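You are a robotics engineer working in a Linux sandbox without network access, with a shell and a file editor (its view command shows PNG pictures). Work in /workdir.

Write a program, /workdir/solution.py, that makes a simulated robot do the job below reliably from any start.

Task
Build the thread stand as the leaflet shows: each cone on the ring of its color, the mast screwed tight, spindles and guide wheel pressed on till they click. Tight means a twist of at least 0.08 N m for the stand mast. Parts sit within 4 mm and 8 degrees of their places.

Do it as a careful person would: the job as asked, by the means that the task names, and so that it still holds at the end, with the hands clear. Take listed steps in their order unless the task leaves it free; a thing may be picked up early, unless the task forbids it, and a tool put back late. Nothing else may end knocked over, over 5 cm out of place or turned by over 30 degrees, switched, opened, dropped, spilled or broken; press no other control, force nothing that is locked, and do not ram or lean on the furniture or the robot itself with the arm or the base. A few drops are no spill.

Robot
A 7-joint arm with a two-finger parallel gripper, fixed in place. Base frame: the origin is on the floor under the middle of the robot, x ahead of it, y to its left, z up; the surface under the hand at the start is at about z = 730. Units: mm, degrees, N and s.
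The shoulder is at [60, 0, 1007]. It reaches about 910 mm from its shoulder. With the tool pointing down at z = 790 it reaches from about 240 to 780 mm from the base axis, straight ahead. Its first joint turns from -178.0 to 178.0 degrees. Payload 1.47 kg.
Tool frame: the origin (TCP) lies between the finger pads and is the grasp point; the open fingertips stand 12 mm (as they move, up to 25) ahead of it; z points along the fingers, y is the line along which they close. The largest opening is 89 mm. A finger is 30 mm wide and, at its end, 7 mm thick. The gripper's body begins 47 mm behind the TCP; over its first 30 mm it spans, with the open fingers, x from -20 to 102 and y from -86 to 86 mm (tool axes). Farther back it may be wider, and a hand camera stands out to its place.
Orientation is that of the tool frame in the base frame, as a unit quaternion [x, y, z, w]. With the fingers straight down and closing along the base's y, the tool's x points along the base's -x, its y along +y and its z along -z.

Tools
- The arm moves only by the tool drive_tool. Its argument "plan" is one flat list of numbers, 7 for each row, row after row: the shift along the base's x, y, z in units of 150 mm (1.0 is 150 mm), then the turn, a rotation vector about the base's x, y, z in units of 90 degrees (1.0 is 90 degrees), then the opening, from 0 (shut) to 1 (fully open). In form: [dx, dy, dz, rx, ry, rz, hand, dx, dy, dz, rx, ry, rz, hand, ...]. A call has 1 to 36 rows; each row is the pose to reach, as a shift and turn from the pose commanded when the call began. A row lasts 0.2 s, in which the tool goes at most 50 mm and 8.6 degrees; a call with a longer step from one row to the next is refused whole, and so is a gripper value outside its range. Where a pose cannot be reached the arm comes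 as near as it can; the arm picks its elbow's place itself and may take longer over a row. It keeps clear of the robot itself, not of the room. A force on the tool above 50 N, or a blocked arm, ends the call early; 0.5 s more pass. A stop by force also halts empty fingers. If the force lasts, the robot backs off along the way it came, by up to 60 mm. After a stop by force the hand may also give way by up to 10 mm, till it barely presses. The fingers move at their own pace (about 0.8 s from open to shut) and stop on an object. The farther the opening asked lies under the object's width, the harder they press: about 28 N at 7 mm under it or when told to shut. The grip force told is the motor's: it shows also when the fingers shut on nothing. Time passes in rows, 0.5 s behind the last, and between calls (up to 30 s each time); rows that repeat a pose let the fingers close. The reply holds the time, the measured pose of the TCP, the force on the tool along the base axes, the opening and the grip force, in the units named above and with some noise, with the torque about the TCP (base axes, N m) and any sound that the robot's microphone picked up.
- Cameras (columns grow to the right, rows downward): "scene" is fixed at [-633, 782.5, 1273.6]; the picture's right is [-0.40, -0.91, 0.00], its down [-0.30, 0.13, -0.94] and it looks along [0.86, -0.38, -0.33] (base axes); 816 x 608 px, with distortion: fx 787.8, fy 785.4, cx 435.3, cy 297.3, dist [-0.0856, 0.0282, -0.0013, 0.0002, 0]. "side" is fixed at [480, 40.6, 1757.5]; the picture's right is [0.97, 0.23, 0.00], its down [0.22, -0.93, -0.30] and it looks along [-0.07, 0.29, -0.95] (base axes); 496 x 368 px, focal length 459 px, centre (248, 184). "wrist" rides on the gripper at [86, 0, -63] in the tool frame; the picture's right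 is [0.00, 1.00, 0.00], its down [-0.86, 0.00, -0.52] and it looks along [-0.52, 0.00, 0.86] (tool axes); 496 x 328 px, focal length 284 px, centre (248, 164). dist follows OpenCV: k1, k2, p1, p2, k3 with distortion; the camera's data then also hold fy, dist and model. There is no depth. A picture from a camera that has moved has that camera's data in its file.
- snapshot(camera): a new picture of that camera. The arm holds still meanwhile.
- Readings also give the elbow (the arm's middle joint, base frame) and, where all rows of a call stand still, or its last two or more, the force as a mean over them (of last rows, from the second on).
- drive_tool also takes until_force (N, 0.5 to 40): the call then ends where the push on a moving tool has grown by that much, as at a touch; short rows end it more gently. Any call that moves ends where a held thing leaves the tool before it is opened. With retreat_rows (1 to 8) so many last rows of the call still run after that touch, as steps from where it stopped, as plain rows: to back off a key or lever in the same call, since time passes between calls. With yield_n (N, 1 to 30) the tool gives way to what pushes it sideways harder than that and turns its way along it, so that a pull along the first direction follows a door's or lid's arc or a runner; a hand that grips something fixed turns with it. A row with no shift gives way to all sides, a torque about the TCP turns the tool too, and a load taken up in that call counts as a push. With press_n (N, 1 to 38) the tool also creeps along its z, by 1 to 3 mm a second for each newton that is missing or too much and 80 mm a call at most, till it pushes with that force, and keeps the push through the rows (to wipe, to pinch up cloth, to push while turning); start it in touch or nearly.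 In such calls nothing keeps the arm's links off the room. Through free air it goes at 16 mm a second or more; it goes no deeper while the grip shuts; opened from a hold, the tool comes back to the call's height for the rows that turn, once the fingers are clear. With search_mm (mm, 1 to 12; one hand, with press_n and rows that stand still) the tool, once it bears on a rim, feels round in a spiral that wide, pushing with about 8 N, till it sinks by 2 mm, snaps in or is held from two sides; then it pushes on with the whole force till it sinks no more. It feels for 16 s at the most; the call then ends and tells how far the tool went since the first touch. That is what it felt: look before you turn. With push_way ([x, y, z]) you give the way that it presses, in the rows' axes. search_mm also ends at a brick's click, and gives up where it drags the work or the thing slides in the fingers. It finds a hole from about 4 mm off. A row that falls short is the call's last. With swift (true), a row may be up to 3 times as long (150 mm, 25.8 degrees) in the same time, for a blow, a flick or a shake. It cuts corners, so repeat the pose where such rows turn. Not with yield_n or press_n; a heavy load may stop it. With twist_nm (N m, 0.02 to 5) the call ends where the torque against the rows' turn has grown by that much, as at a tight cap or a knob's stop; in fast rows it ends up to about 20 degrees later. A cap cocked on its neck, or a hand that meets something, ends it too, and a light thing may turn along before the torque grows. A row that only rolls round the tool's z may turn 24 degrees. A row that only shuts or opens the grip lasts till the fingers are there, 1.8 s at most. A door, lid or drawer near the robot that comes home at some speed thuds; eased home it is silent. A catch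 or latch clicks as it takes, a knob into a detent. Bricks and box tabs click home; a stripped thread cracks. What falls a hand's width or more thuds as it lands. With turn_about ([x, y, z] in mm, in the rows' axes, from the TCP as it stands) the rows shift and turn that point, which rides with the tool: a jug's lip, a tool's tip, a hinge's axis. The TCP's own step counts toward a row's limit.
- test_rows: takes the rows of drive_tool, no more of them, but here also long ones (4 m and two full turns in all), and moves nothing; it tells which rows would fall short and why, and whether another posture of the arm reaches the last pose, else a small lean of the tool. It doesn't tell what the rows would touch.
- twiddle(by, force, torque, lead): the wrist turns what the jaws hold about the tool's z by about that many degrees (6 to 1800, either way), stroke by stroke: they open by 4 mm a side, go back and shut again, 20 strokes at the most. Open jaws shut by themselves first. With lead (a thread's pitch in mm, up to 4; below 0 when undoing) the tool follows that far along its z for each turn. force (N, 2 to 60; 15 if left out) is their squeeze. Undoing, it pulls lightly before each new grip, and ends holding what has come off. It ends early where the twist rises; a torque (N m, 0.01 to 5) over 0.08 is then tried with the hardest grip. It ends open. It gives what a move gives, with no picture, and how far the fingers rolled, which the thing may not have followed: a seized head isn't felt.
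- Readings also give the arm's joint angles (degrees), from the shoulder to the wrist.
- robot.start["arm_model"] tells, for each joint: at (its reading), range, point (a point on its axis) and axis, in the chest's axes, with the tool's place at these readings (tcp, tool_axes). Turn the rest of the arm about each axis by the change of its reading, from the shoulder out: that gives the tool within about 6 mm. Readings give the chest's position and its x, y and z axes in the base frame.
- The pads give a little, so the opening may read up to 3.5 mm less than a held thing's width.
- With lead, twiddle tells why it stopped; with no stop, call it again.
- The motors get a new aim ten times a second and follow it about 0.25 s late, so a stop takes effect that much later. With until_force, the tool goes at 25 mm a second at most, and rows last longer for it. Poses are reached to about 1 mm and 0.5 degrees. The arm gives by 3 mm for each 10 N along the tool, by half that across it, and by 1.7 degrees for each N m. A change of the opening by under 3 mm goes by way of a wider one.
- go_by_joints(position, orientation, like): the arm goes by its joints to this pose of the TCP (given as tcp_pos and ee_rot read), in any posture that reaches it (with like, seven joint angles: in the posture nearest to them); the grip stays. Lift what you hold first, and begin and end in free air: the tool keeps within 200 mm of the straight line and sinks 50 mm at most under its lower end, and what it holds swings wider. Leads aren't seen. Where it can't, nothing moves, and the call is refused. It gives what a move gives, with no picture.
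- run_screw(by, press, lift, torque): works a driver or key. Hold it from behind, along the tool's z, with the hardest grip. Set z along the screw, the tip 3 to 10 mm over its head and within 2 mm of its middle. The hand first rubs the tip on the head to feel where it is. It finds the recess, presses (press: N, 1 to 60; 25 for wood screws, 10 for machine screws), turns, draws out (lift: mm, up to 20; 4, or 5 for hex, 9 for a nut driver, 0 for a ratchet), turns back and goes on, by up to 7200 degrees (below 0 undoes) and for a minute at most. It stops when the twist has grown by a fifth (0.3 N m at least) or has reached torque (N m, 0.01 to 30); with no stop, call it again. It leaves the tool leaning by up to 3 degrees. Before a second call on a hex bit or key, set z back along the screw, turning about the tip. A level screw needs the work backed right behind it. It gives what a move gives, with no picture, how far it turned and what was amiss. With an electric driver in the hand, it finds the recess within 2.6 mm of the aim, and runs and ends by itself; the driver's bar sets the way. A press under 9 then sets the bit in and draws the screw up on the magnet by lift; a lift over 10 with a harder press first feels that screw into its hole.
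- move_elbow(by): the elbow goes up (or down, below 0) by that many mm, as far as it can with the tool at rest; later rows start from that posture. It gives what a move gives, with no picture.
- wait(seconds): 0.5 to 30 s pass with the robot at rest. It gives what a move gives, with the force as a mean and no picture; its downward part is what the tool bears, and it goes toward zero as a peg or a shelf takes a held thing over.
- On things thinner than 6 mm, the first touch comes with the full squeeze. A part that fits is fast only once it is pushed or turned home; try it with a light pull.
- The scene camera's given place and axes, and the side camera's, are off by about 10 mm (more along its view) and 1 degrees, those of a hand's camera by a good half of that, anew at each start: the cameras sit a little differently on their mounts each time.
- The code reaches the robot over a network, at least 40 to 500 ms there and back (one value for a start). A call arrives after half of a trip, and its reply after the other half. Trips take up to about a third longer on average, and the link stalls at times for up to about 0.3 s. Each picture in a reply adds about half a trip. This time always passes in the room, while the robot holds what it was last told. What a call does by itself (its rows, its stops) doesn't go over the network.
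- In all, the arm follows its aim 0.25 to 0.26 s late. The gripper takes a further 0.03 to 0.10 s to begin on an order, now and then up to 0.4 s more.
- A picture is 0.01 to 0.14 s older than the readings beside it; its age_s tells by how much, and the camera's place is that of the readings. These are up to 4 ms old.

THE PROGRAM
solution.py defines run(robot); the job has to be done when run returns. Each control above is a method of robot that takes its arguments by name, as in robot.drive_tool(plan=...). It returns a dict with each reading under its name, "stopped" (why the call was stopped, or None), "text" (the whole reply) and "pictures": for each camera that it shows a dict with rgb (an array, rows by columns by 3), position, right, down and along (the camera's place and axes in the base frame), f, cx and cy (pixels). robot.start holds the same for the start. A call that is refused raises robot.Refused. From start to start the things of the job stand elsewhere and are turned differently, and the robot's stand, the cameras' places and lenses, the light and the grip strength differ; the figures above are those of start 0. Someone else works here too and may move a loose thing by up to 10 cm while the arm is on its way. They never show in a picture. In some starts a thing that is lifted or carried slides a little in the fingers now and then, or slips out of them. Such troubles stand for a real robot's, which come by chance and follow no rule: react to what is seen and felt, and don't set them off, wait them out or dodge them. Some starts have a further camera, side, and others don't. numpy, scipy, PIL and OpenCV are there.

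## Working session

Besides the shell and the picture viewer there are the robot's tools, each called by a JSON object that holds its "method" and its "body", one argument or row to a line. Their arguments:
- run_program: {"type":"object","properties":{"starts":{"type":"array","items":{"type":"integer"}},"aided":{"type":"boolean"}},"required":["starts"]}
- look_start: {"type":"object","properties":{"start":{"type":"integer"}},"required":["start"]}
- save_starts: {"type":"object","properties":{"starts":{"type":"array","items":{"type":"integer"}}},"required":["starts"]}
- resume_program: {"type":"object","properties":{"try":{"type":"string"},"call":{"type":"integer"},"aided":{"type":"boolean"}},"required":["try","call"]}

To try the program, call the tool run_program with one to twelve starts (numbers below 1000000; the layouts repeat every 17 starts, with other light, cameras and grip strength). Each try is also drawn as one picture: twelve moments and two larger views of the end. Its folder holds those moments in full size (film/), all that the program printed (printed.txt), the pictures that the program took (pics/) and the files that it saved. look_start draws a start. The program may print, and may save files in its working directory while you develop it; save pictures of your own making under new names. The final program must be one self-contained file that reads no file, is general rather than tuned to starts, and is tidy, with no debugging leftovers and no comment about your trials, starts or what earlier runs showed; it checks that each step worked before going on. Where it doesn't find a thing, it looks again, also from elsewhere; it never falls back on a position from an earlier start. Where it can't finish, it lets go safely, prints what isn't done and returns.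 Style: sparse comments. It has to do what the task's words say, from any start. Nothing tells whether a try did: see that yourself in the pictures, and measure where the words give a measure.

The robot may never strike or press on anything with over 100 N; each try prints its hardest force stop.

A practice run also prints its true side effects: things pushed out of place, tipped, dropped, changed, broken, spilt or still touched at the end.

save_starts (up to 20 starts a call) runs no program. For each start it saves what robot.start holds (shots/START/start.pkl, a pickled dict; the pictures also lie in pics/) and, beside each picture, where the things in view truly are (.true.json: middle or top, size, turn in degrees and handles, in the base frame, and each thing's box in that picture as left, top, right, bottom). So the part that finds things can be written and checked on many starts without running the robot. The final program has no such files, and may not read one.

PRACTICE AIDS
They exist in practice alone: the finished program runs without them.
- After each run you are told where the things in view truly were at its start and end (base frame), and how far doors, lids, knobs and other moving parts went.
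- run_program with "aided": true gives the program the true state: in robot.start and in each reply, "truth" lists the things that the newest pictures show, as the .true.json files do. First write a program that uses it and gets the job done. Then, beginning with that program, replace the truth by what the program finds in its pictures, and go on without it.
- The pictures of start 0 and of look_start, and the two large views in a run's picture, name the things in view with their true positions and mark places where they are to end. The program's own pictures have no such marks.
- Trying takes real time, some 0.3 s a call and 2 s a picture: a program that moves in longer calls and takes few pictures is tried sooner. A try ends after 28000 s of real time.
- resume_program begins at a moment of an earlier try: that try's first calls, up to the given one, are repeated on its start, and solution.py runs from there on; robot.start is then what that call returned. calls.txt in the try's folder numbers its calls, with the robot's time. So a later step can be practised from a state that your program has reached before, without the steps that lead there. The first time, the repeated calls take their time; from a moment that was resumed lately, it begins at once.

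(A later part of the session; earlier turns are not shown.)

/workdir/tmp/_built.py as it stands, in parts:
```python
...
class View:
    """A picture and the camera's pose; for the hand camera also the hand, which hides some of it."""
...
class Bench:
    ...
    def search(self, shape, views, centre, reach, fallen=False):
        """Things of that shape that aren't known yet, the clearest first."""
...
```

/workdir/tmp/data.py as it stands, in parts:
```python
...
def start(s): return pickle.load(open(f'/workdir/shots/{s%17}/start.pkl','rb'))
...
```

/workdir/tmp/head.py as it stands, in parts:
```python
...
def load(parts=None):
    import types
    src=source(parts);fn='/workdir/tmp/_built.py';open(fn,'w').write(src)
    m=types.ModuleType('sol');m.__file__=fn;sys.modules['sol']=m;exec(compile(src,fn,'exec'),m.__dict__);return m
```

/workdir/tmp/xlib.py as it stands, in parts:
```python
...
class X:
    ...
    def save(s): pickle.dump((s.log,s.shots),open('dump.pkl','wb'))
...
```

```bash
cd /workdir && cat src/a_geometry.py src/d_bench.py
```

```text
"""Builds the thread stand: spindles, pads, holders, cones, retainers, mast, guide wheel.

The hand camera is calibrated on the base's rings. Parts are found by fitting their outlines to
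several pictures, gripped where the hand is clear of everything else, stood upright if need be,
measured again in the hand, and checked on the stand before the next one is fetched.
Units are mm, degrees and N, in the robot's base frame.
"""
import collections
import contextlib
import functools
import itertools

import cv2
import numpy as np
from scipy.ndimage import gaussian_filter1d
from scipy.optimize import least_squares
from scipy.spatial.transform import Rotation

X, Y, Z = np.eye(3)
WIRE_SIDE = 2
BALL = 2.0


def unit(v):
    return v / np.maximum(np.linalg.norm(v, axis=-1, keepdims=True), 1e-9)


def norm(v):
    return float(np.linalg.norm(v))


def turn(vector):
    return Rotation.from_rotvec(vector, degrees=True).as_matrix()


def turn_between(first, second):
    return Rotation.from_matrix(second @ first.T).as_rotvec(degrees=True)


def angle(a, b):
    return np.degrees(np.arccos(np.clip((unit(a) * unit(b)).sum(axis=-1), -1, 1)))


def bearing(v):
    return np.degrees(np.arctan2(v[..., 1], v[..., 0]))


def wrap(degrees, period=360):
    return (degrees + period / 2) % period - period / 2


def heading(degrees):
    a = np.radians(degrees)
    return np.stack([np.cos(a), np.sin(a), np.zeros_like(a)], axis=-1)


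def frame(z, x=X):
    """Axes with the given z, and with x as near to the given x as can be."""
    z = unit(np.asarray(z, float))
    if norm(np.cross(z, x)) < 1e-6:
        x = Y if abs(z[1]) < 0.9 else Z
    x = unit(x - (x @ z) * z)
    return np.column_stack([x, np.cross(z, x), z])


def circle(z, radius, count, phase=0.0):
    """Points on a circle round the z axis, and their tangents."""
    a = phase + np.arange(count) * 360 / count
    return heading(a) * radius + Z * z, heading(a + 90)


def sphere(step):
    """Directions about so many degrees apart."""
    count = int(41253 / step ** 2)
    z = 1 - (2 * np.arange(count) + 1) / count
    return heading(np.arange(count) * 137.508) * np.sqrt(1 - z * z)[:, None] + np.outer(z, Z)


def segment(start, end, spacing):
    """Points along a line, and their tangents."""
    start, end = np.asarray(start, float), np.asarray(end, float)
    count = max(1, round(norm(end - start) / spacing))
    share = (np.arange(count)[:, None] + 0.5) / count
    return start + share * (end - start), np.tile(unit(end - start), (count, 1))


class Pose:
    """A place and its axes, or a whole batch of them."""

    def __init__(self, p=(0, 0, 0), R=None):
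        self.p = np.array(p, float)
        self.R = np.eye(3) if R is None else np.array(R, float)

    @classmethod
    def batch(cls, poses):
        return cls([pose.p for pose in poses], [pose.R for pose in poses])

    def __len__(self):
        return len(self.p)

    def __getitem__(self, index):
        return Pose(self.p[index], self.R[index])

    def __matmul__(self, other):
        return Pose(self.p + (self.R @ other.p[..., None])[..., 0], self.R @ other.R)

    @property
    def axis(self):
        return self.R[..., 2]

    @property
    def tilt(self):
        return angle(self.axis, Z)

    def inverse(self):
        back = np.swapaxes(self.R, -1, -2)
        return Pose(-(back @ self.p[..., None])[..., 0], back)

    def at(self, points):
        points = np.asarray(points, float)
        if points.ndim == 1:
            return self.R @ points + self.p
        return points @ np.swapaxes(self.R, -1, -2) + self.p[..., None, :]

    def local(self, points):
        return (points - self.p) @ self.R

    def shifted(self, shift):
        return Pose(self.p + shift, self.R)

    def turned(self, vector, about):
        R = turn(vector)
        return Pose(about + R @ (self.p - about), R @ self.R)

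    def toward(self, other, share):
        return Pose(self.p + share * (other.p - self.p), turn(share * turn_between(self.R, other.R)) @ self.R)


def same_pose(first, second, shift, degrees):
    return norm(first.p - second.p) < shift and norm(turn_between(first.R, second.R)) < degrees


class Shape:
    """A solid of revolution, given as (height, radius) corners above the middle of its foot.

    rims: its sharp circular edges. painted, black: the heights between which it is coloured, or black.
    leans: the tilts at which it can come to rest. grips: the heights at which it can be held.
    sure: the score in pictures from which it counts as seen.
    """

    period = 15

    def __init__(self, name, colour, outer, rims, leans, grips, bore=None, painted=None, black=None, sure=0.36):
        self.name, self.colour, self.rims, self.leans, self.grips = name, colour, rims, leans, grips
        self.outer = np.array(outer, float)
        self.outer[:, 0] += np.arange(len(outer)) * 1e-4
        self.bore = np.array(bore or [(0, -9), (1, -9)], float)
        self.height, self.radius = self.outer.max(axis=0)
        self.painted, self.black, self.sure = painted or (0, self.height), black, sure
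        self.mark, self.marked = ("dark", black) if black else (colour, self.painted)
        self.middle = Z * self.height / 2
        self.head = 2 * self.radius_at(np.linspace(0.7, 1, 30) * self.height).max()
        self.size = float(np.hypot(self.height / 2, self.radius))
        self.balls = self._fill()
        self._outlines = {}

    def radius_at(self, z):
        return np.interp(z, *self.outer.T)

    def depth(self, points):
        """How far points lie inside the material; below 0 outside."""
        r, z = np.hypot(points[..., 0], points[..., 1]), points[..., 2]
        wall = np.minimum(self.radius_at(z) - r, r - np.interp(z, *self.bore.T))
        return np.minimum(wall, np.minimum(z, self.height - z))

    def distance(self, points):
        """About how far points are from the part, its bore taken as filled."""
        r, z = np.hypot(points[..., 0], points[..., 1]), points[..., 2]
        beyond = np.maximum(-z, z - self.height)
        aside = r - self.radius_at(z)
        return np.where((beyond > 0) & (aside > 0), np.hypot(beyond, aside), np.maximum(beyond, aside))

    def _fill(self):
        """Balls (x, y, z, radius) that stand in for the part where clearance is judged."""
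        rings = [(z, self.radius_at(z) - BALL) for z in np.linspace(BALL, self.height - BALL, round(self.height / 4.5))]
        rings += [(z, inner) for z, r in (rings[0], rings[-1]) for inner in np.arange(r - 6, 3, -6)]
        points = np.vstack([circle(z, r, int(r * 1.2) + 3, phase=z * 40)[0] for z, r in rings])
        return np.c_[points, np.full(len(points), BALL)]

    def outline(self, pose, eye):
        """Edge points seen from the eye, their tangents, and the side that the paint lies on."""
        sight = eye - pose.at(self.middle)
        key = (round(angle(sight, pose.axis) / 4), round(np.log(norm(sight)) * 3))
        if key not in self._outlines:
            slant = np.radians(key[0] * 4)
            eye = self.middle + np.exp(key[1] / 3) * np.array([np.sin(slant), 0, np.cos(slant)])
            self._outlines[key] = self._outline(eye)
        points, tangents, sides = self._outlines[key]
        R = frame(pose.axis, sight)
        return points @ R.T + pose.p, tangents @ R.T, sides

    def _outline(self, eye):
        pieces = [circle(z, r, int(np.clip(r * 2.2, 20, 44))) for z, r in self.rims]
        for (z0, r0), (z1, r1) in zip(self.outer, self.outer[1:]):
            cosine = (r0 + (r1 - r0) / (z1 - z0) * (eye[2] - z0)) / max(eye[0], 1e-6)
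            if z1 - z0 > 3 and abs(cosine) < 1:
                for way in heading(np.degrees(np.arccos(cosine)) * np.array([-1, 1])):
                    pieces.append(segment(way * r0 + Z * z0, way * r1 + Z * z1, max(3, self.height / 30)))
        points, tangents = (np.vstack(part) for part in zip(*pieces))
        rays = unit(eye - points)
        steps = np.arange(0.8, 2 * self.size, 0.8)
        seen = self.depth(points[:, None] + rays[:, None] * steps[:, None]).max(axis=1) < 0.2
        points, tangents, rays = points[seen], tangents[seen], rays[seen]
        across = unit(np.cross(tangents, rays))
        steps = np.arange(2 * self.size, -2 * self.size, -0.8)
        sides = np.zeros(len(points))
        for side in (-1, 1):
            probes = (points + side * across)[:, None] + rays[:, None] * steps[:, None]
            inside = self.depth(probes) > 0
            z = probes[np.arange(len(points)), inside.argmax(axis=1), 2]
            sides += side * (inside.any(axis=1) & (z >= self.painted[0]) & (z <= self.painted[1]))
        return points, tangents, sides


class Wheel(Shape):
    """A hub with six spokes along its x axis and every 60 degrees, a wire rim and eyelets."""

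    RIM, EYELETS, WIRE, LEVEL = 51.3, 56.7, 1.5, 3.6
    period = 60

    def __init__(self):
        super().__init__("guide wheel", None, [(0, 10.8), (24, 10.8)], [(24, 10.8)], leans=(), grips=(19, 14), sure=0.3)
        pieces = [circle(self.LEVEL, self.RIM, 72, phase=2.5)]
        for way in heading(np.arange(6) * 60):
            pieces.append(segment(way * 17 + Z * self.LEVEL, way * 47 + Z * self.LEVEL, 3.5))
        self.wires = tuple(np.vstack(part) for part in zip(*pieces))
        points = np.vstack([self.wires[0], circle(self.LEVEL, self.EYELETS + 3, 6)[0]])
        self.balls = np.vstack([self.balls, np.c_[points, np.full(len(points), BALL)]])

    def outline(self, pose, eye):
        wires = pose.at(self.wires[0]), self.wires[1] @ pose.R.T, np.full(len(self.wires[0]), WIRE_SIDE)
        return tuple(np.concatenate(pair) for pair in zip(super().outline(pose, eye), wires))


class Drawing:
    """Flat lines whose look doesn't depend on where they are seen from."""

    middle = np.zeros(3)

    def __init__(self, colour, pieces):
        self.colour = colour
        self.points, self.tangents = (np.vstack([piece[i] for piece in pieces]) for i in range(2))
        self.sides = np.concatenate([np.full(len(points), side) for points, _, side in pieces])

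    def outline(self, pose, eye):
        return pose.at(self.points), self.tangents @ pose.R.T, self.sides


def ring_edges(station):
    inner, outer = (circle(0, radius, 44) for radius in RING_RADII)
    return [(inner[0] + station, inner[1], 1), (outer[0] + station, outer[1], -1)]


def cone_shape(colour):
    outer = [(0, 24.8), (4.9, 24.8), (9.3, 27.8), (74.5, 19.2), (76.6, 17), (76.6, 11.6), (85, 11.6)]
    rims = [(0, 17), (0, 24.8), (4.9, 24.8), (9.3, 27.8), (74.5, 19.2), (76.6, 11.6), (85, 11.6), (85, 8.4)]
    return Shape(colour + " cone", colour, outer, rims, leans=(14, 98), grips=(58, 42, 22),
                 bore=[(0, 17), (85, 8.4)], painted=(5, 76.7))


def lines(ends, spacing, side):
    return [(*segment(start, end, spacing), side) for start, end in ends]


SPINDLE = Shape("spindle", None, [(0, 3), (1, 3.6), (13, 3.6), (13, 7), (15, 7), (16, 4.7), (131, 4.7), (133, 3.4)],
                [(0, 3), (13.5, 6.9), (131, 4.7)], leans=(91,), grips=(112, 80, 55), black=(20, 125), sure=0.45)
PAD = Shape("felt pad", "dark", [(0, 27), (10, 27)], [(0.5, 27), (10, 27), (0, 7.5), (10, 7.5)],
            leans=(20, 90), grips=(5, 7.5), bore=[(0, 7.5), (10, 7.5)])
HOLDER = Shape("cone holder", "red", [(0, 14.8), (39, 11.3), (40, 10.5)], [(0, 14.8), (39.8, 10.6), (0, 5.1), (40, 5.1)],
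               leans=(25, 95, 180), grips=(28, 18), bore=[(0, 5.1), (40, 5.1)])
RETAINER = Shape("retainer", None, [(0, 13.3), (8.5, 13.3), (14, 9)],
                 [(0, 13.3), (8.5, 13.3), (14, 9), (0, 5), (14, 5)],
                 leans=(39, 90, 180), grips=(5, 6.5, 3), bore=[(0, 5), (14, 5)])
MAST = Shape("mast", None, [(0, 9.5), (15.4, 9.5), (15.4, 5.2), (150, 5.2), (150, 12.2), (177.5, 12.2), (177.5, 4), (190.5, 4)],
             [(0, 9.5), (15.4, 9.5), (150, 12.2), (177.5, 12.2), (190, 3.8)], leans=(89,),
             grips=(164, 125, 85, 45), black=(153, 175), sure=0.42)
WHEEL = Wheel()
COLOURS = ("blue", "gold", "green")
CONES = {colour: cone_shape(colour) for colour in COLOURS}

# The base's frame lies in the middle of its top, with x toward the blue ring.
BASE_RADIUS, BASE_HEIGHT, BOARD_HEIGHT, RACK_HEIGHT, SPINDLE_PIN = 98.0, 20.0, 11.0, 16.0, 13.0
TABLE_HEIGHT, THREAD_PITCH = 730.0, 1.25
RING_RADII, RACK_HALF = (22.2, 35.7), np.array([62.0, 11.5])
STATIONS = {colour: 58 * heading(120 * i) for i, colour in enumerate(COLOURS)}
STUD = circle(15, 6, 12)[0]
BASE = Drawing("vivid", [edge for station in STATIONS.values() for edge in ring_edges(station)])

# The board's frame lies in the middle of its top, with y toward the leaflet.
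BOARD_HALF = np.array([360.0, 150.0])
BOARD_CORNERS = np.array([[-1, -1, 0], [1, -1, 0], [1, 1, 0], [-1, 1, 0]]) * [*BOARD_HALF, 0]
BOARD = Drawing(None, lines(zip(BOARD_CORNERS, np.roll(BOARD_CORNERS, 1, axis=0)), 10, 0))

# The leaflet is an A3 card; its frame lies in the middle of its lower edge.
LEAFLET_HALF, LEAFLET_LENGTH, LEAFLET_SLOPE = 210.0, 297.0, 60.0
LEAFLET = Drawing(None, lines([((-201, y, 0), (201, y, 0)) for y in (3, 95, 182)]
                              + [((x, 8, 0), (x, 182, 0)) for x in (-205, 0, 205)]
                              + [((x, 95, 0), (x, 182, 0)) for x in (-100.5, 100.5)], 7, WIRE_SIDE))

# entry: how far over its home a part meets its post. drop: how far over its home it may be let go.
Seat = collections.namedtuple("Seat", "shape home entry drop tolerance")


def seats():
    """Each part's place on the base, in the leaflet's order."""
    stations = [STATIONS[colour] for colour in ("blue", "green", "gold")]
    cones = [CONES[colour] for colour in ("blue", "green", "gold")]
    top, on_pad, on_cone = SPINDLE.height - SPINDLE_PIN, PAD.height, PAD.height + cones[0].height
    return ([Seat(SPINDLE, Pose(at - Z * SPINDLE_PIN), SPINDLE_PIN, 0, 0.5) for at in stations]
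            + [Seat(PAD, Pose(at), top, 90, 1.0) for at in stations]
            + [Seat(HOLDER, Pose(at + Z * on_pad), top - on_pad, 75, 0.6) for at in stations]
            + [Seat(cone, Pose(at + Z * on_pad), top - on_pad, 24, 1.2) for cone, at in zip(cones, stations)]
            + [Seat(RETAINER, Pose(at + Z * on_cone), top - on_cone, 6, 0.6) for at in stations]
            + [Seat(MAST, Pose(Z * 4), 13, 0, 0.6), Seat(WHEEL, Pose(Z * 181.7), 13, 0, 0.6)])


SEATS = seats()
COUNTS = collections.Counter(seat.shape for seat in SEATS)


class Thing:
    """A part and the views that show it.

    held, home: its pose in the hand, and on the base once seated. perched: it is on its post, but not home.
    """

    def __init__(self, shape, pose, score=1.0, views=()):
        self.shape, self.pose, self.score, self.views = shape, pose, score, list(views)
        self.held = self.width = self.home = None
        self.lost = self.perched = self.fastened = self.stayed = False

    @property
    def middle(self):
        return self.pose.at(self.shape.middle)

    @property
    def points(self):
        return self.pose.at(self.shape.balls[:, :3])

    def distance(self, points):
        return self.shape.distance(self.pose.local(points))

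    def overlaps(self, others, depth=1.5):
        return any(norm(self.middle - other.middle) < self.shape.size + other.shape.size
                   and min(self.distance(other.points).min(), other.distance(self.points).min()) < -depth
                   for other in others)


def grid(reach, step):
    line = np.arange(-reach, reach + 0.1, step)
    return np.array([[x, y, 0] for y in line for x in line])


def peaks(scores, places, least):
    found = (scores == cv2.dilate(scores, np.ones((9, 9)))) & (scores > least)
    return list(zip(scores[found], places[found]))


def ranked(shape, trials, views, others):
    """Each pose at the best of its shifts, the one that the views bear out best first."""
    found = []
    for pose, shifts in trials:
        scores = scan(shape, pose, shifts, views, others)
        found.append((scores.max(), pose.shifted(shifts[scores.argmax()])))
    return [pose for _, pose in sorted(found, key=lambda pair: -pair[0])]


def best_views(point, views, count):
    showing = [view for view in views if view.shows(point + grid(12, 12)).mean() > 0.5]
    return sorted(showing, key=lambda view: norm(view.camera.p - point))[:count]


def resting(shape, R, place, floor):
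    """The pose with those axes that has its middle over the place and touches the floor."""
    heights, radii = shape.outer.T
    sag = ((heights - shape.height / 2) * R[2, 2] - radii * np.hypot(R[2, 0], R[2, 1])).min()
    return Pose(np.r_[place[:2], floor - sag] - R @ shape.middle, R)


def leaning(lean, yaw):
    return turn(Z * yaw) @ turn(Y * lean)


def reversed_end_for_end(shape, pose):
    return pose @ Pose(Z * shape.height, turn(Y * 180))


class Bench:
    """What is known of the workplace: where the board, base, rack, leaflet and parts are."""

    def __init__(self, base):
        self.base, self.things, self.rack = base, [], None
        self.board = base @ Pose([-20, 0, -BASE_HEIGHT], turn(Z * -90))
        self.leaflet = self.board @ Pose([0, 165, -6], turn(X * LEAFLET_SLOPE))

    def locate_fixtures(self, views):
        self.board = self._locate(BOARD, self.board, views, grid(120, 5), (0, -3, 3))
        shifts = np.array([[x, y, 0] for x in range(-120, 121, 5) for y in range(-30, 91, 3)])
        self.leaflet = self._locate(LEAFLET, self.leaflet, views, shifts, range(-10, 11, 2))

    def _locate(self, drawing, guess, views, shifts, yaws):
        trials = [(guess.turned(Z * yaw, guess.p), shifts @ self.board.R.T) for yaw in yaws]
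        return fit(drawing, ranked(drawing, trials, views, ())[0], views, slack=(9, 9, 0.01, 0.01, 0.01, 3))

    def locate_rack(self):
        feet = np.array([thing.pose.p for thing in self.loose(SPINDLE) if thing.pose.tilt < 9])
        if self.rack is None and len(feet) == 3:
            self.rack = Pose(feet.mean(axis=0), frame(Z, feet[1] - feet[0]))

    def move_base(self, base):
        self.base = base
        for thing in self.seated():
            thing.pose = base @ thing.home

    def others(self, *but):
        return [thing for thing in self.things if not thing.lost and thing not in but]

    def loose(self, shape=None):
        return [thing for thing in self.others() if thing.home is None and shape in (None, thing.shape)]

    def seated(self):
        return [thing for thing in self.things if thing.home is not None]

    def missing(self, shape):
        return COUNTS[shape] - sum(thing.shape is shape for thing in self.others())

    def floor(self, points, margin=0.0):
        """The height of the table, board, rack or base under each point."""
        top = self.board.p[2]
        on_board = (np.abs(self.board.local(points)[..., :2]) < BOARD_HALF + margin).all(axis=-1)
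        height = np.where(on_board, top, top - BOARD_HEIGHT)
        if self.rack is not None:
            inside = np.abs(self.rack.local(points)[..., :2]) < RACK_HALF + 2 * margin
            height = np.where(inside.all(axis=-1), top + RACK_HEIGHT, height)
        radius = np.linalg.norm((points - self.base.p)[..., :2], axis=-1)
        return np.where(radius < BASE_RADIUS + 2 * margin, self.base.p[2], height)

    def standing_height(self, shape, points):
        """The height of an upright part's foot; a spindle only stands with its pin in the rack or the base."""
        if shape is SPINDLE:
            return np.maximum(self.floor(points), self.board.p[2] + RACK_HEIGHT) - SPINDLE_PIN
        return self.floor(points)

    def on_base(self, thing):
        return np.linalg.norm((thing.points - self.base.p)[:, :2], axis=1).min() < BASE_RADIUS - 10

    def on_table(self, points):
        place, card = self.board.local(points), self.leaflet.local(points)
        behind_leaflet = (np.abs(card[..., 0]) < LEAFLET_HALF) & (card[..., 2] < 0)
        return (np.abs(place[..., :2] - [0, 60]) < [560, 330]).all(axis=-1) & ~behind_leaflet

    def hints(self, shape, views, centre, reach, axis):
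        """Places for the middle of the shape that are worth a closer look, with their scores."""
        step, tile = 3, 24
        count = int(np.ceil(2 * reach / step / tile))
        line = (np.arange(count * tile) - count * tile / 2) * step
        places = np.dstack([*np.meshgrid(line, line), np.zeros((len(line), len(line)))]) + centre
        places[..., 2] = self.standing_height(shape, places) if axis[2] > 0.5 else self.floor(places)
        places[..., 2] += shape.height / 2 if axis[2] > 0.5 else shape.radius
        if shape.colour:
            pixels = [view.project(places) for view in views]
            free = [sample(view.free, at) for view, at in zip(views, pixels)]
            total = sum(sample(view.paint(shape.colour), at) * shown for view, at, shown in zip(views, pixels, free))
            scores = blur(total / (sum(free) + 0.3), shape.radius / step / 2)
        else:
            scores = np.zeros(places.shape[:2], np.float32)
            for i, j in itertools.product(range(0, len(line), tile), repeat=2):
                block = places[i:i + tile, j:j + tile].reshape(-1, 3)
                middle, R = block.mean(axis=0), frame(axis)
                if self.on_table(block).any():
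                    near = sorted(views, key=lambda view: norm(view.camera.p - middle))[:5]
                    tried = Pose(middle - R @ shape.middle, R)
                    scores[i:i + tile, j:j + tile] = scan(shape, tried, block - middle, near).reshape(tile, tile)
        scores *= self.on_table(places) & (np.linalg.norm((places - self.base.p)[..., :2], axis=-1) > 14)
        return peaks(scores, places, 0.15)

    def blots(self, shape, views, centre, reach):
        """Places at any height that have the shape's paint or black in all views, with their scores."""
        step, (low, high) = 3, shape.marked
        line = np.arange(-reach, reach + 1, step)
        places = np.dstack([*np.meshgrid(line, line), np.zeros((len(line), len(line)))]) + centre
        floor, width = self.floor(places), 2 * shape.radius_at((low + high) / 2)
        alike = [other for other in self.others() if other.shape.mark == shape.mark]
        masks = [view.free_of(alike) for view in views]
        patch = np.ones([int(width / step) + 5] * 2)
        heights, layers = self.board.p[2] + np.arange(-6, 115, 6), []
        for places[..., 2] in heights:
            pixels = [view.project(places) for view in views]
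            free = [sample(mask, at) for mask, at in zip(masks, pixels)]
            total = sum(sample(view.paint(shape.mark), at) * shown for view, at, shown in zip(views, pixels, free))
            narrow = cv2.morphologyEx(total / (sum(free) + 0.7), cv2.MORPH_TOPHAT, patch) * (places[..., 2] > floor)
            layers.append(blur(narrow, width / step / 4) * np.sqrt(abs(blur(narrow, max(high - low, width) / step / 4))))
        places[..., 2] = heights[np.argmax(layers, axis=0)]
        return peaks(np.max(layers, axis=0) * self.on_table(places), places, 0.06)

    def tumbled(self, shape, place, views, others):
        """The likeliest poses, of any tilt, that have the shape's paint or black at the place."""
        views, (low, high) = best_views(place, views, 3), shape.marked
        others = [other for other in others if norm(other.middle - place) < 200]
        shifts = np.vstack([grid(3 if shape.black else 9, 3) + Z * lift for lift in range(-12, 13, 4)])
        poses = [Pose(place - axis * (low + high) / 2, frame(axis)) for axis in sphere(np.clip(330 / shape.size, 4, 14))]
        poses = [pose for pose in poses if self.afloat(Thing(shape, pose), ()) > -20]
        poses = ranked(shape, [(pose, shifts) for pose in poses], views, others)[:5]
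        poses += [reversed_end_for_end(shape, pose) for pose in poses]
        poses = [pose @ Pose(R=turn(Z * spin)) for pose in poses for spin in (range(0, 60, 10) if shape is WHEEL else [0])]
        slides = np.arange(-0.4, 0.4, 0.015) * (high - low)
        return ranked(shape, [(pose, np.outer(slides, pose.axis)) for pose in poses], views, others)[:3]

    def examine(self, shape, place, views, others, guesses=()):
        """The shape in the posture near that place, or near one of the guesses, that the views bear out best."""
        views = best_views(place, views, 4)
        others = [other for other in others if norm(other.middle - place) < 200]
        shifts = grid(max(9, min(shape.size * 0.4, 21)) // 3 * 3, 3)
        postures = [(0, yaw) for yaw in (range(0, 60, 10) if shape is WHEEL else [0])]
        for lean in shape.leans:
            step = 360 if lean == 180 else 45 if lean < 45 else 6 if shape.size > 60 else 20
            postures += [(lean, yaw) for yaw in range(0, 360, step)]
        floors = np.unique(self.floor(place + circle(0, min(shape.size, 25), 8)[0]))
        trials = [(resting(shape, leaning(lean, yaw), place, floor), shifts) for lean, yaw in postures
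                  for floor in ([self.standing_height(shape, place)] if shape is SPINDLE and lean == 0 else floors)]
        poses = ranked(shape, trials, views, others)
        poses = [pose for pose in poses if not Thing(shape, pose).overlaps(others, 4)] or poses
        poses = [*poses[:3], *[pose for pose in poses[3:] if pose.tilt < 1][:len(floors)], *guesses]
        found = [self.refine(shape, pose, views, others) for pose in poses]
        best = max(found, key=lambda thing: thing.score)
        if shape not in (PAD, WHEEL):
            found.append(self.refine(shape, reversed_end_for_end(shape, best.pose), views, others))
        return max(found, key=lambda thing: thing.score + 0.02 * (thing.pose.tilt < 1) - thing.overlaps(others))

    def afloat(self, thing, others):
        """How far a thing is from resting on the floor or on another; below 0 if it is sunk in the floor."""
        points = thing.points
        gap = (points[:, 2] - BALL - self.floor(points)).min()
        gap += SPINDLE_PIN * (thing.shape is SPINDLE and thing.pose.tilt < 9)
        return min([gap] + [max(other.distance(points).min() - BALL, 2) for other in others])

    def refine(self, shape, pose, views, others):
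        """The thing that the views show near that pose, laid flat on the floor where it nearly is."""
        pose = fit(shape, pose, views, others, slack=(8, 8, 4, 15, 15, 15))
        if shape is PAD and pose.tilt > 100:
            pose = reversed_end_for_end(shape, pose)
        middle, standing = pose.at(shape.middle), shape is SPINDLE and pose.tilt < 9
        afloat = self.afloat(Thing(shape, pose), others)
        score = match(shape, pose, views, others) - np.clip(0.04 * (abs(afloat) - 1.5), 0, 0.15)
        for lean in [0] + [lean for lean in shape.leans if lean > 80]:
            if abs(pose.tilt - lean) < 9:
                axis = leaning(lean, bearing(pose.axis))[:, 2]
                floor = self.standing_height(shape, middle) if standing else self.floor(middle)
                flat = resting(shape, frame(axis, pose.R[:, 0]), middle, floor)
                flat = fit(shape, flat, views, others, slack=(8, 8, 0.01, 0.01, 0.01, 15), spans=(3, 2))
                if (flat_score := match(shape, flat, views, others)) > score - 0.06:
                    pose, score = flat, flat_score
        if views and (shape.black or shape is RETAINER):
            tone = "dark" if shape.black else "white"
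            core = pose.at(segment(*np.outer(shape.black, Z), 4)[0] if shape.black else shape.balls[:, :3])
            share = max((sample(view.paint(tone), view.project(core)[None]) * view.shows(core)).mean() for view in views)
            score *= ramp(share, 0.1, 0.5)
        return Thing(shape, pose, score, views)

    def search(self, shape, views, centre, reach, fallen=False):
        """Things of that shape that aren't known yet, the clearest first."""
        known, found, wanted = self.others(), [], self.missing(shape)
        if fallen and shape.mark:
            hints = self.blots(shape, views, centre, reach)
        else:
            axes = [Z, *heading(np.arange(0, 180, 45))] if fallen and shape.leans else [Z]
            hints = [hint for axis in axes for hint in self.hints(shape, views, centre, reach, axis)]
        places = [place for _, place in sorted(hints, key=lambda pair: -pair[0])
                  if all(other.distance(place) > 2 for other in known)]
        for place in places:
            clear = [thing for thing in found if thing.score > 0.5 and not thing.overlaps(known)]
            if len(found) == 2 * wanted + 8 or (len(clear) >= wanted and (fallen or len(found) > 2 * wanted + 3)):
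                break
            if all(thing.distance(place) > 2 or thing.score < 0.5 for thing in found):
                guesses = self.tumbled(shape, place, views, known) if fallen else []
                place = guesses[0].at(shape.middle) if guesses and shape.black else place
                thing = self.examine(shape, place, views, known, guesses)
                sightings = sum(in_sight(shape, thing.pose, view, known, 900) for view in thing.views)
                thing.score *= min(0.45 + 0.3 * sightings, 1)
                found.append(thing)
        kept = []
        for thing in sorted(found, key=lambda thing: -thing.score):
            if not thing.overlaps(known + kept):
                kept.append(thing)
        return kept
```

```bash
cd /workdir && export OMP_NUM_THREADS=1 OPENBLAS_NUM_THREADS=1 && cat > tmp/t61.py <<'EOF'
import glob,os,re,numpy as np
from PIL import Image
rows={}
for f in glob.glob('/workdir/shots/*/pics/000_wrist.png')+glob.glob('/workdir/runs/*/pics/000_wrist.png'):
    m=re.search(r'shots/(\d+)/|start(\d+)/',f)
    if not m: continue
    s=int(m.group(1) or m.group(2))
    a=np.array(Image.open(f).convert('RGB'))
    v=a.max(axis=2)
    rows[s]=((v>=250).mean(),np.percentile(v,80),np.median(v),a.reshape(-1,3).mean(0).round(),f, 'run' if m.group(2) else '')
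for s,r in sorted(rows.items(),key=lambda kv:-kv[1][1]-100*kv[1][0]):
    print(s,s%17,'%.2f %d %d'%r[:3],r[3],r[5])
EOF
python3 tmp/t61.py | awk '{printf "%s | ", $0; if (NR%3==0) print ""}'
```

```text
109 7 0.64 255 254 [218. 211. 184.] run | 1002 16 0.21 251 215 [188. 177. 153.]  | 1031 11 0.19 248 206 [181. 174. 151.]  | 
22 5 0.04 238 195 [171. 155. 130.] run | 1011 8 0.01 236 192 [163. 151. 130.]  | 1026 6 0.07 226 144 [142. 141. 130.]  | 
55 4 0.06 226 203 [183. 174. 148.] run | 1008 5 0.01 229 198 [175. 158. 128.]  | 1000 14 0.05 224 178 [157. 151. 130.]  | 
10 10 0.02 225 127 [144. 135. 116.] run | 13 13 0.01 226 181 [170. 164. 144.] run | 25 8 0.00 226 200 [180. 158. 130.] run | 
68 0 0.05 221 169 [161. 154. 132.] run | 69 1 0.00 224 178 [160. 147. 126.] run | 53 2 0.01 223 195 [171. 162. 139.] run | 
1007 4 0.00 223 200 [173. 160. 137.]  | 1006 3 0.02 219 175 [162. 158. 139.]  | 1021 1 0.04 216 186 [171. 154. 129.]  | 
108 6 0.01 218 179 [171. 158. 132.] run | 83 15 0.01 218 170 [153. 137. 110.] run | 1019 16 0.00 216 188 [167. 166. 150.]  | 
78 10 0.00 215 182 [166. 161. 141.] run | 1027 7 0.00 215 187 [163. 165. 156.]  | 63 12 0.00 214 188 [161. 150. 129.] run | 
70 2 0.01 213 116 [134. 127. 111.] run | 46 12 0.00 213 187 [163. 152. 133.] run | 34 0 0.00 212 181 [164. 151. 129.] run | 
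1004 1 0.00 211 195 [177. 173. 149.]  | 1005 2 0.00 211 132 [140. 130. 111.]  | 44 10 0.01 210 175 [157. 154. 133.] run | 
1 1 0.00 210 174 [158. 150. 132.] run | 38 4 0.00 210 177 [146. 147. 131.] run | 90 5 0.00 209 169 [149. 139. 120.] run | 
1012 9 0.00 209 177 [162. 157. 138.]  | 81 13 0.00 208 167 [145. 137. 118.] run | 12 12 0.00 208 181 [150. 138. 119.] run | 
58 7 0.00 207 179 [158. 149. 133.] run | 1024 4 0.00 207 176 [161. 155. 129.]  | 1037 0 0.00 207 187 [163. 153. 128.]  | 
35 1 0.00 206 170 [146. 141. 125.] run | 36 2 0.00 206 161 [142. 137. 122.] run | 67 16 0.00 205 156 [143. 137. 121.] run | 
30 13 0.00 202 182 [160. 154. 132.] run | 65 14 0.00 202 159 [139. 134. 119.] run | 1038 1 0.00 202 174 [154. 139. 114.]  | 
51 0 0.00 202 170 [150. 150. 130.] run | 1016 13 0.00 202 162 [151. 151. 126.]  | 1025 5 0.00 201 177 [164. 152. 118.]  | 
59 8 0.00 201 159 [135. 119. 100.] run | 47 13 0.00 201 179 [160. 152. 130.] run | 1003 0 0.00 201 170 [151. 146. 123.]  | 
61 10 0.00 200 178 [153. 152. 136.] run | 66 15 0.00 200 166 [154. 145. 120.] run | 89 4 0.00 199 174 [156. 150. 128.] run | 
3 3 0.00 198 125 [126. 123. 111.] run | 1010 7 0.00 198 177 [156. 158. 143.]  | 1022 2 0.00 198 155 [147. 145. 125.]  | 
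57 6 0.00 197 163 [138. 132. 118.] run | 1036 16 0.00 197 169 [152. 148. 127.]  | 1034 14 0.00 197 176 [150. 156. 144.]  | 
11 11 0.00 196 138 [134. 117.  91.] run | 43 9 0.00 195 159 [138. 130. 112.] run | 50 16 0.00 195 166 [153. 136. 117.] run | 
71 3 0.00 194 167 [149. 148. 127.] run | 1039 2 0.00 193 153 [146. 141. 119.]  | 8 8 0.00 193 136 [122. 128. 116.] run | 
1013 10 0.00 193 155 [135. 127. 109.]  | 16 16 0.00 192 170 [154. 142. 121.]  | 9 9 0.00 191 114 [121. 117. 100.] run | 
1015 12 0.00 190 151 [138. 134. 117.]  | 88 3 0.00 189 166 [143. 139. 118.] run | 6 6 0.00 188 110 [117. 109.  94.] run | 
1029 9 0.00 188 176 [157. 155. 138.]  | 1032 12 0.00 188 158 [139. 130. 108.]  | 1017 14 0.00 187 133 [126. 117. 103.]  | 
60 9 0.00 187 116 [117. 115. 106.] run | 1009 6 0.00 185 152 [125. 132. 117.]  | 1023 3 0.00 183 156 [139. 134. 117.]  | 
1018 15 0.00 183 153 [132. 127. 106.]  | 86 1 0.00 182 167 [153. 150. 131.] run | 1028 8 0.00 182 153 [136. 134. 118.]  | 
1001 15 0.00 182 154 [142. 138. 118.]  | 0 0 0.00 182 150 [131. 124. 103.] run | 41 7 0.00 182 161 [136. 138. 123.] run | 
5 5 0.00 181 162 [150. 142. 126.] run | 48 14 0.00 181 164 [143. 138. 115.] run | 54 3 0.00 181 159 [137. 136. 124.] run | 
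110 8 0.00 180 163 [144. 143. 129.] run | 7 7 0.00 180 150 [139. 133. 116.] run | 52 1 0.00 180 160 [140. 134. 117.] run | 
72 4 0.00 179 164 [146. 136. 111.] run | 1014 11 0.00 178 147 [129. 125. 112.]  | 84 16 0.00 178 138 [131. 123. 104.] run | 
45 11 0.00 176 154 [136. 130. 113.] run | 4 4 0.00 174 157 [140. 133. 116.] run | 80 12 0.00 174 145 [135. 130. 113.] run | 
40 6 0.00 174 151 [137. 132. 116.] run | 82 14 0.00 171 151 [133. 127. 107.] run | 1020 0 0.00 170 147 [128. 122. 103.]  | 
1030 10 0.00 169 148 [133. 128. 112.]  | 2 2 0.00 168 130 [122. 120. 102.] run | 1033 13 0.00 168 144 [129. 127. 111.]  | 
15 15 0.00 166 153 [135. 133. 113.]  | 56 5 0.00 166 146 [129. 114.  88.] run | 49 15 0.00 166 140 [123. 118.  98.] run | 
64 13 0.00 165 140 [129. 124. 104.] run | 20 3 0.00 163 140 [125. 126. 109.] run | 62 11 0.00 162 141 [122. 118. 103.] run | 
14 14 0.00 161 141 [119. 117. 103.] run | 87 2 0.00 161 118 [116. 114. 103.] run | 91 6 0.00 160 148 [129. 127. 109.] run | 
85 0 0.00 158 133 [114. 117. 109.] run | 1035 15 0.00 152 131 [117. 115. 101.]  | 
```

{"method": "save_starts", "body": {
  "starts": [1040,1041,1042,1043,1044,1045,1046,1047,1048,1049,1050,1051,1052,1053,1054,1055,1056,1057,1058,1059]
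}}

```text
shots/1040: start.pkl, pics/000_scene.true.json, pics/000_wrist.true.json, pics/000_side.true.json
shots/1041: start.pkl, pics/000_scene.true.json, pics/000_wrist.true.json, pics/000_side.true.json
shots/1042: start.pkl, pics/000_scene.true.json, pics/000_wrist.true.json, pics/000_side.true.json
shots/1043: start.pkl, pics/000_scene.true.json, pics/000_wrist.true.json, pics/000_side.true.json
shots/1044: start.pkl, pics/000_scene.true.json, pics/000_wrist.true.json, pics/000_side.true.json
shots/1045: start.pkl, pics/000_scene.true.json, pics/000_wrist.true.json, pics/000_side.true.json
shots/1046: start.pkl, pics/000_scene.true.json, pics/000_wrist.true.json, pics/000_side.true.json
shots/1047: start.pkl, pics/000_scene.true.json, pics/000_wrist.true.json, pics/000_side.true.json
shots/1048: start.pkl, pics/000_scene.true.json, pics/000_wrist.true.json, pics/000_side.true.json
shots/1049: start.pkl, pics/000_scene.true.json, pics/000_wrist.true.json, pics/000_side.true.json
shots/1050: start.pkl, pics/000_scene.true.json, pics/000_wrist.true.json, pics/000_side.true.json
shots/1051: start.pkl, pics/000_scene.true.json, pics/000_wrist.true.json, pics/000_side.true.json
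shots/1052: start.pkl, pics/000_scene.true.json, pics/000_wrist.true.json, pics/000_side.true.json
shots/1053: start.pkl, pics/000_scene.true.json, pics/000_wrist.true.json, pics/000_side.true.json
shots/1054: start.pkl, pics/000_scene.true.json, pics/000_wrist.true.json, pics/000_side.true.json
shots/1055: start.pkl, pics/000_scene.true.json, pics/000_wrist.true.json, pics/000_side.true.json
shots/1056: start.pkl, pics/000_scene.true.json, pics/000_wrist.true.json, pics/000_side.true.json
shots/1057: start.pkl, pics/000_scene.true.json, pics/000_wrist.true.json, pics/000_side.true.json
shots/1058: start.pkl, pics/000_scene.true.json, pics/000_wrist.true.json, pics/000_side.true.json
shots/1059: start.pkl, pics/000_scene.true.json, pics/000_wrist.true.json, pics/000_side.true.json
```

{"method": "save_starts", "body": {
  "starts": [1060,1061,1062,1063,1064,1065,1066,1067,1068,1069,1070,1071,1072,1073,1074,1075,1076,1077,1078,1079]
}}

```text
shots/1060: start.pkl, pics/000_scene.true.json, pics/000_wrist.true.json, pics/000_side.true.json
shots/1061: start.pkl, pics/000_scene.true.json, pics/000_wrist.true.json, pics/000_side.true.json
shots/1062: start.pkl, pics/000_scene.true.json, pics/000_wrist.true.json, pics/000_side.true.json
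shots/1063: start.pkl, pics/000_scene.true.json, pics/000_wrist.true.json, pics/000_side.true.json
shots/1064: start.pkl, pics/000_scene.true.json, pics/000_wrist.true.json, pics/000_side.true.json
shots/1065: start.pkl, pics/000_scene.true.json, pics/000_wrist.true.json, pics/000_side.true.json
shots/1066: start.pkl, pics/000_scene.true.json, pics/000_wrist.true.json, pics/000_side.true.json
shots/1067: start.pkl, pics/000_scene.true.json, pics/000_wrist.true.json, pics/000_side.true.json
shots/1068: start.pkl, pics/000_scene.true.json, pics/000_wrist.true.json, pics/000_side.true.json
shots/1069: start.pkl, pics/000_scene.true.json, pics/000_wrist.true.json, pics/000_side.true.json
shots/1070: start.pkl, pics/000_scene.true.json, pics/000_wrist.true.json, pics/000_side.true.json
shots/1071: start.pkl, pics/000_scene.true.json, pics/000_wrist.true.json, pics/000_side.true.json
shots/1072: start.pkl, pics/000_scene.true.json, pics/000_wrist.true.json, pics/000_side.true.json
shots/1073: start.pkl, pics/000_scene.true.json, pics/000_wrist.true.json, pics/000_side.true.json
shots/1074: start.pkl, pics/000_scene.true.json, pics/000_wrist.true.json, pics/000_side.true.json
shots/1075: start.pkl, pics/000_scene.true.json, pics/000_wrist.true.json, pics/000_side.true.json
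shots/1076: start.pkl, pics/000_scene.true.json, pics/000_wrist.true.json, pics/000_side.true.json
shots/1077: start.pkl, pics/000_scene.true.json, pics/000_wrist.true.json, pics/000_side.true.json
shots/1078: start.pkl, pics/000_scene.true.json, pics/000_wrist.true.json, pics/000_side.true.json
shots/1079: start.pkl, pics/000_scene.true.json, pics/000_wrist.true.json, pics/000_side.true.json
```

{"method": "save_starts", "body": {
  "starts": [1080,1081,1082,1083,1084,1085,1086,1087,1088,1089,1090,1091,1092,1093,1094,1095,1096,1097,1098,1099]
}}

```text
shots/1080: start.pkl, pics/000_scene.true.json, pics/000_wrist.true.json, pics/000_side.true.json
shots/1081: start.pkl, pics/000_scene.true.json, pics/000_wrist.true.json, pics/000_side.true.json
shots/1082: start.pkl, pics/000_scene.true.json, pics/000_wrist.true.json, pics/000_side.true.json
shots/1083: start.pkl, pics/000_scene.true.json, pics/000_wrist.true.json, pics/000_side.true.json
shots/1084: start.pkl, pics/000_scene.true.json, pics/000_wrist.true.json, pics/000_side.true.json
shots/1085: start.pkl, pics/000_scene.true.json, pics/000_wrist.true.json, pics/000_side.true.json
shots/1086: start.pkl, pics/000_scene.true.json, pics/000_wrist.true.json, pics/000_side.true.json
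shots/1087: start.pkl, pics/000_scene.true.json, pics/000_wrist.true.json, pics/000_side.true.json
shots/1088: start.pkl, pics/000_scene.true.json, pics/000_wrist.true.json, pics/000_side.true.json
shots/1089: start.pkl, pics/000_scene.true.json, pics/000_wrist.true.json, pics/000_side.true.json
shots/1090: start.pkl, pics/000_scene.true.json, pics/000_wrist.true.json, pics/000_side.true.json
shots/1091: start.pkl, pics/000_scene.true.json, pics/000_wrist.true.json, pics/000_side.true.json
shots/1092: start.pkl, pics/000_scene.true.json, pics/000_wrist.true.json, pics/000_side.true.json
shots/1093: start.pkl, pics/000_scene.true.json, pics/000_wrist.true.json, pics/000_side.true.json
shots/1094: start.pkl, pics/000_scene.true.json, pics/000_wrist.true.json, pics/000_side.true.json
shots/1095: start.pkl, pics/000_scene.true.json, pics/000_wrist.true.json, pics/000_side.true.json
shots/1096: start.pkl, pics/000_scene.true.json, pics/000_wrist.true.json, pics/000_side.true.json
shots/1097: start.pkl, pics/000_scene.true.json, pics/000_wrist.true.json, pics/000_side.true.json
shots/1098: start.pkl, pics/000_scene.true.json, pics/000_wrist.true.json, pics/000_side.true.json
shots/1099: start.pkl, pics/000_scene.true.json, pics/000_wrist.true.json, pics/000_side.true.json
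```

{"method": "save_starts", "body": {
  "starts": [1100,1101,1102,1103,1104,1105,1106,1107,1108,1109,1110,1111,1112,1113,1114,1115,1116,1117,1118,1119]
}}

```text
shots/1100: start.pkl, pics/000_scene.true.json, pics/000_wrist.true.json, pics/000_side.true.json
shots/1101: start.pkl, pics/000_scene.true.json, pics/000_wrist.true.json, pics/000_side.true.json
shots/1102: start.pkl, pics/000_scene.true.json, pics/000_wrist.true.json, pics/000_side.true.json
shots/1103: start.pkl, pics/000_scene.true.json, pics/000_wrist.true.json, pics/000_side.true.json
shots/1104: start.pkl, pics/000_scene.true.json, pics/000_wrist.true.json, pics/000_side.true.json
shots/1105: start.pkl, pics/000_scene.true.json, pics/000_wrist.true.json, pics/000_side.true.json
shots/1106: start.pkl, pics/000_scene.true.json, pics/000_wrist.true.json, pics/000_side.true.json
shots/1107: start.pkl, pics/000_scene.true.json, pics/000_wrist.true.json, pics/000_side.true.json
shots/1108: start.pkl, pics/000_scene.true.json, pics/000_wrist.true.json, pics/000_side.true.json
shots/1109: start.pkl, pics/000_scene.true.json, pics/000_wrist.true.json, pics/000_side.true.json
shots/1110: start.pkl, pics/000_scene.true.json, pics/000_wrist.true.json, pics/000_side.true.json
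shots/1111: start.pkl, pics/000_scene.true.json, pics/000_wrist.true.json, pics/000_side.true.json
shots/1112: start.pkl, pics/000_scene.true.json, pics/000_wrist.true.json, pics/000_side.true.json
shots/1113: start.pkl, pics/000_scene.true.json, pics/000_wrist.true.json, pics/000_side.true.json
shots/1114: start.pkl, pics/000_scene.true.json, pics/000_wrist.true.json, pics/000_side.true.json
shots/1115: start.pkl, pics/000_scene.true.json, pics/000_wrist.true.json, pics/000_side.true.json
shots/1116: start.pkl, pics/000_scene.true.json, pics/000_wrist.true.json, pics/000_side.true.json
shots/1117: start.pkl, pics/000_scene.true.json, pics/000_wrist.true.json, pics/000_side.true.json
shots/1118: start.pkl, pics/000_scene.true.json, pics/000_wrist.true.json, pics/000_side.true.json
shots/1119: start.pkl, pics/000_scene.true.json, pics/000_wrist.true.json, pics/000_side.true.json
```

{"method": "save_starts", "body": {
  "starts": [1120,1121,1122,1123,1124,1125,1126,1127,1128,1129,1130,1131,1132,1133,1134,1135,1136,1137,1138,1139]
}}

```text
shots/1120: start.pkl, pics/000_scene.true.json, pics/000_wrist.true.json, pics/000_side.true.json
shots/1121: start.pkl, pics/000_scene.true.json, pics/000_wrist.true.json, pics/000_side.true.json
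shots/1122: start.pkl, pics/000_scene.true.json, pics/000_wrist.true.json, pics/000_side.true.json
shots/1123: start.pkl, pics/000_scene.true.json, pics/000_wrist.true.json, pics/000_side.true.json
shots/1124: start.pkl, pics/000_scene.true.json, pics/000_wrist.true.json, pics/000_side.true.json
shots/1125: start.pkl, pics/000_scene.true.json, pics/000_wrist.true.json, pics/000_side.true.json
shots/1126: start.pkl, pics/000_scene.true.json, pics/000_wrist.true.json, pics/000_side.true.json
shots/1127: start.pkl, pics/000_scene.true.json, pics/000_wrist.true.json, pics/000_side.true.json
shots/1128: start.pkl, pics/000_scene.true.json, pics/000_wrist.true.json, pics/000_side.true.json
shots/1129: start.pkl, pics/000_scene.true.json, pics/000_wrist.true.json, pics/000_side.true.json
shots/1130: start.pkl, pics/000_scene.true.json, pics/000_wrist.true.json, pics/000_side.true.json
shots/1131: start.pkl, pics/000_scene.true.json, pics/000_wrist.true.json, pics/000_side.true.json
shots/1132: start.pkl, pics/000_scene.true.json, pics/000_wrist.true.json, pics/000_side.true.json
shots/1133: start.pkl, pics/000_scene.true.json, pics/000_wrist.true.json, pics/000_side.true.json
shots/1134: start.pkl, pics/000_scene.true.json, pics/000_wrist.true.json, pics/000_side.true.json
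shots/1135: start.pkl, pics/000_scene.true.json, pics/000_wrist.true.json, pics/000_side.true.json
shots/1136: start.pkl, pics/000_scene.true.json, pics/000_wrist.true.json, pics/000_side.true.json
shots/1137: start.pkl, pics/000_scene.true.json, pics/000_wrist.true.json, pics/000_side.true.json
shots/1138: start.pkl, pics/000_scene.true.json, pics/000_wrist.true.json, pics/000_side.true.json
shots/1139: start.pkl, pics/000_scene.true.json, pics/000_wrist.true.json, pics/000_side.true.json
```

```bash
cd /workdir && export OMP_NUM_THREADS=1 OPENBLAS_NUM_THREADS=1
cat > tmp/t62.py <<'EOF'
import glob,os,re,numpy as np,cv2,json
from PIL import Image
rows={}
for f in glob.glob('/workdir/shots/*/pics/000_wrist.png')+glob.glob('/workdir/runs/*/pics/000_wrist.png'):
    m=re.search(r'shots/(\d+)/|start(\d+)/',f)
    if not m: continue
    s=int(m.group(1) or m.group(2))
    a=np.array(Image.open(f).convert('RGB')).astype(np.float32)
    v=a.max(axis=2); g=a.mean(axis=2)
    hp=g-cv2.GaussianBlur(g,(0,0),1.2)
    noise=np.percentile(abs(hp),40)
    g1=cv2.GaussianBlur(g,(0,0),0.5);g2=cv2.GaussianBlur(g,(0,0),2)
    gr=lambda x:np.hypot(cv2.Sobel(x,-1,1,0),cv2.Sobel(x,-1,0,1))
    sharp=np.percentile(gr(g1),99.3)/np.percentile(gr(g2),99.3)
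    hsv=cv2.cvtColor(a,cv2.COLOR_RGB2HSV)
    wh=(v>np.percentile(v,50))&(hsv[...,1]<np.percentile(hsv[...,1][v>np.percentile(v,50)],50))
    w=a[wh].mean(0);w/=w.mean()
    rows[s]=dict(clip=(v>=250).mean(),p80=np.percentile(v,80),noise=noise,sharp=sharp,warm=w[0]-w[2],green=w[1]-(w[0]+w[2])/2,sat=np.percentile(hsv[...,1],70),f=f,run=bool(m.group(2)))
print(len(rows))
for k in 'clip p80 noise sharp warm green sat'.split():
    o=sorted(rows,key=lambda s:rows[s][k])
    fm=lambda s:'%d%s:%.2f'%(s,'*' if rows[s]['run'] else '',rows[s][k])
    print(k,'LOW',*map(fm,o[:7]),'| med %.2f |'%rows[o[len(o)//2]][k],'HIGH',*map(fm,o[-9:]))
import pickle;pickle.dump(rows,open('/workdir/tmp/cams.pkl','wb'))
EOF
python3 tmp/t62.py
```

```text
213
clip LOW 1096:0.00 1040:0.00 1120:0.00 1085:0.00 1030:0.00 1076:0.00 1138:0.00 | med 0.00 | HIGH 1000:0.05 55*:0.06 1069:0.06 1046:0.06 1026:0.07 1124:0.16 1031:0.19 1002:0.21 109*:0.64
p80 LOW 1119:140.00 1072:150.00 1085:152.00 1035:152.00 1092:157.00 1074:158.00 85*:158.00 | med 193.00 | HIGH 1104:231.00 1046:234.00 1049:235.00 1011:236.00 22*:238.00 1124:242.00 1031:248.00 1002:251.00 109*:255.00
noise LOW 1119:0.42 1085:0.44 82*:0.44 91*:0.44 1111:0.45 64*:0.45 1097:0.45 | med 0.55 | HIGH 89*:0.67 90*:0.67 1008:0.68 1075:0.68 55*:0.68 1026:0.69 1124:0.70 1*:0.70 1019:0.71
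sharp LOW 1123:1.71 1052:1.74 41*:1.79 38*:1.79 47*:1.80 1040:1.80 1001:1.80 | med 2.25 | HIGH 1137:2.69 86*:2.70 61*:2.71 44*:2.72 1134:2.73 1025:2.75 3*:2.76 1050:2.80 1062:2.82
warm LOW 1106:-0.04 1009:-0.04 85*:-0.04 41*:-0.03 1027:-0.03 1091:-0.03 1111:-0.02 | med 0.08 | HIGH 59*:0.19 83*:0.19 1059:0.19 1068:0.20 56*:0.21 25*:0.21 1100:0.23 11*:0.25 1069:0.28
green LOW 1100:-0.01 50*:-0.00 25*:0.00 1048:0.01 58*:0.01 1046:0.01 1058:0.02 | med 0.04 | HIGH 8*:0.06 20*:0.06 1056:0.06 49*:0.06 1022:0.06 71*:0.07 2*:0.07 1009:0.07 15:0.07
sat LOW 110*:0.10 1010:0.10 1034:0.10 1112:0.11 1094:0.12 1050:0.13 86*:0.13 | med 0.29 | HIGH 1025:0.39 1075:0.39 1059:0.40 1048:0.40 1100:0.40 25*:0.41 11*:0.42 56*:0.42 1069:0.45
```

```bash
cd /workdir && python3 - <<'EOF'
import pickle,numpy as np
from PIL import Image,ImageDraw
r=pickle.load(open('tmp/cams.pkl','rb'))
ss=[1002,1031,1124,1069,1100,1119,1072,1123,1052]
ims=[]
for s in ss:
    im=Image.open(r[s]['f']).convert('RGB');ImageDraw.Draw(im).text((4,4),str(s),fill=(255,0,255));ims.append(np.array(im))
Image.fromarray(np.vstack([np.hstack(ims[i:i+3]) for i in (0,3,6)])).save('tmp/o.jpg',quality=90)
EOF
```

```text
(no output)
```

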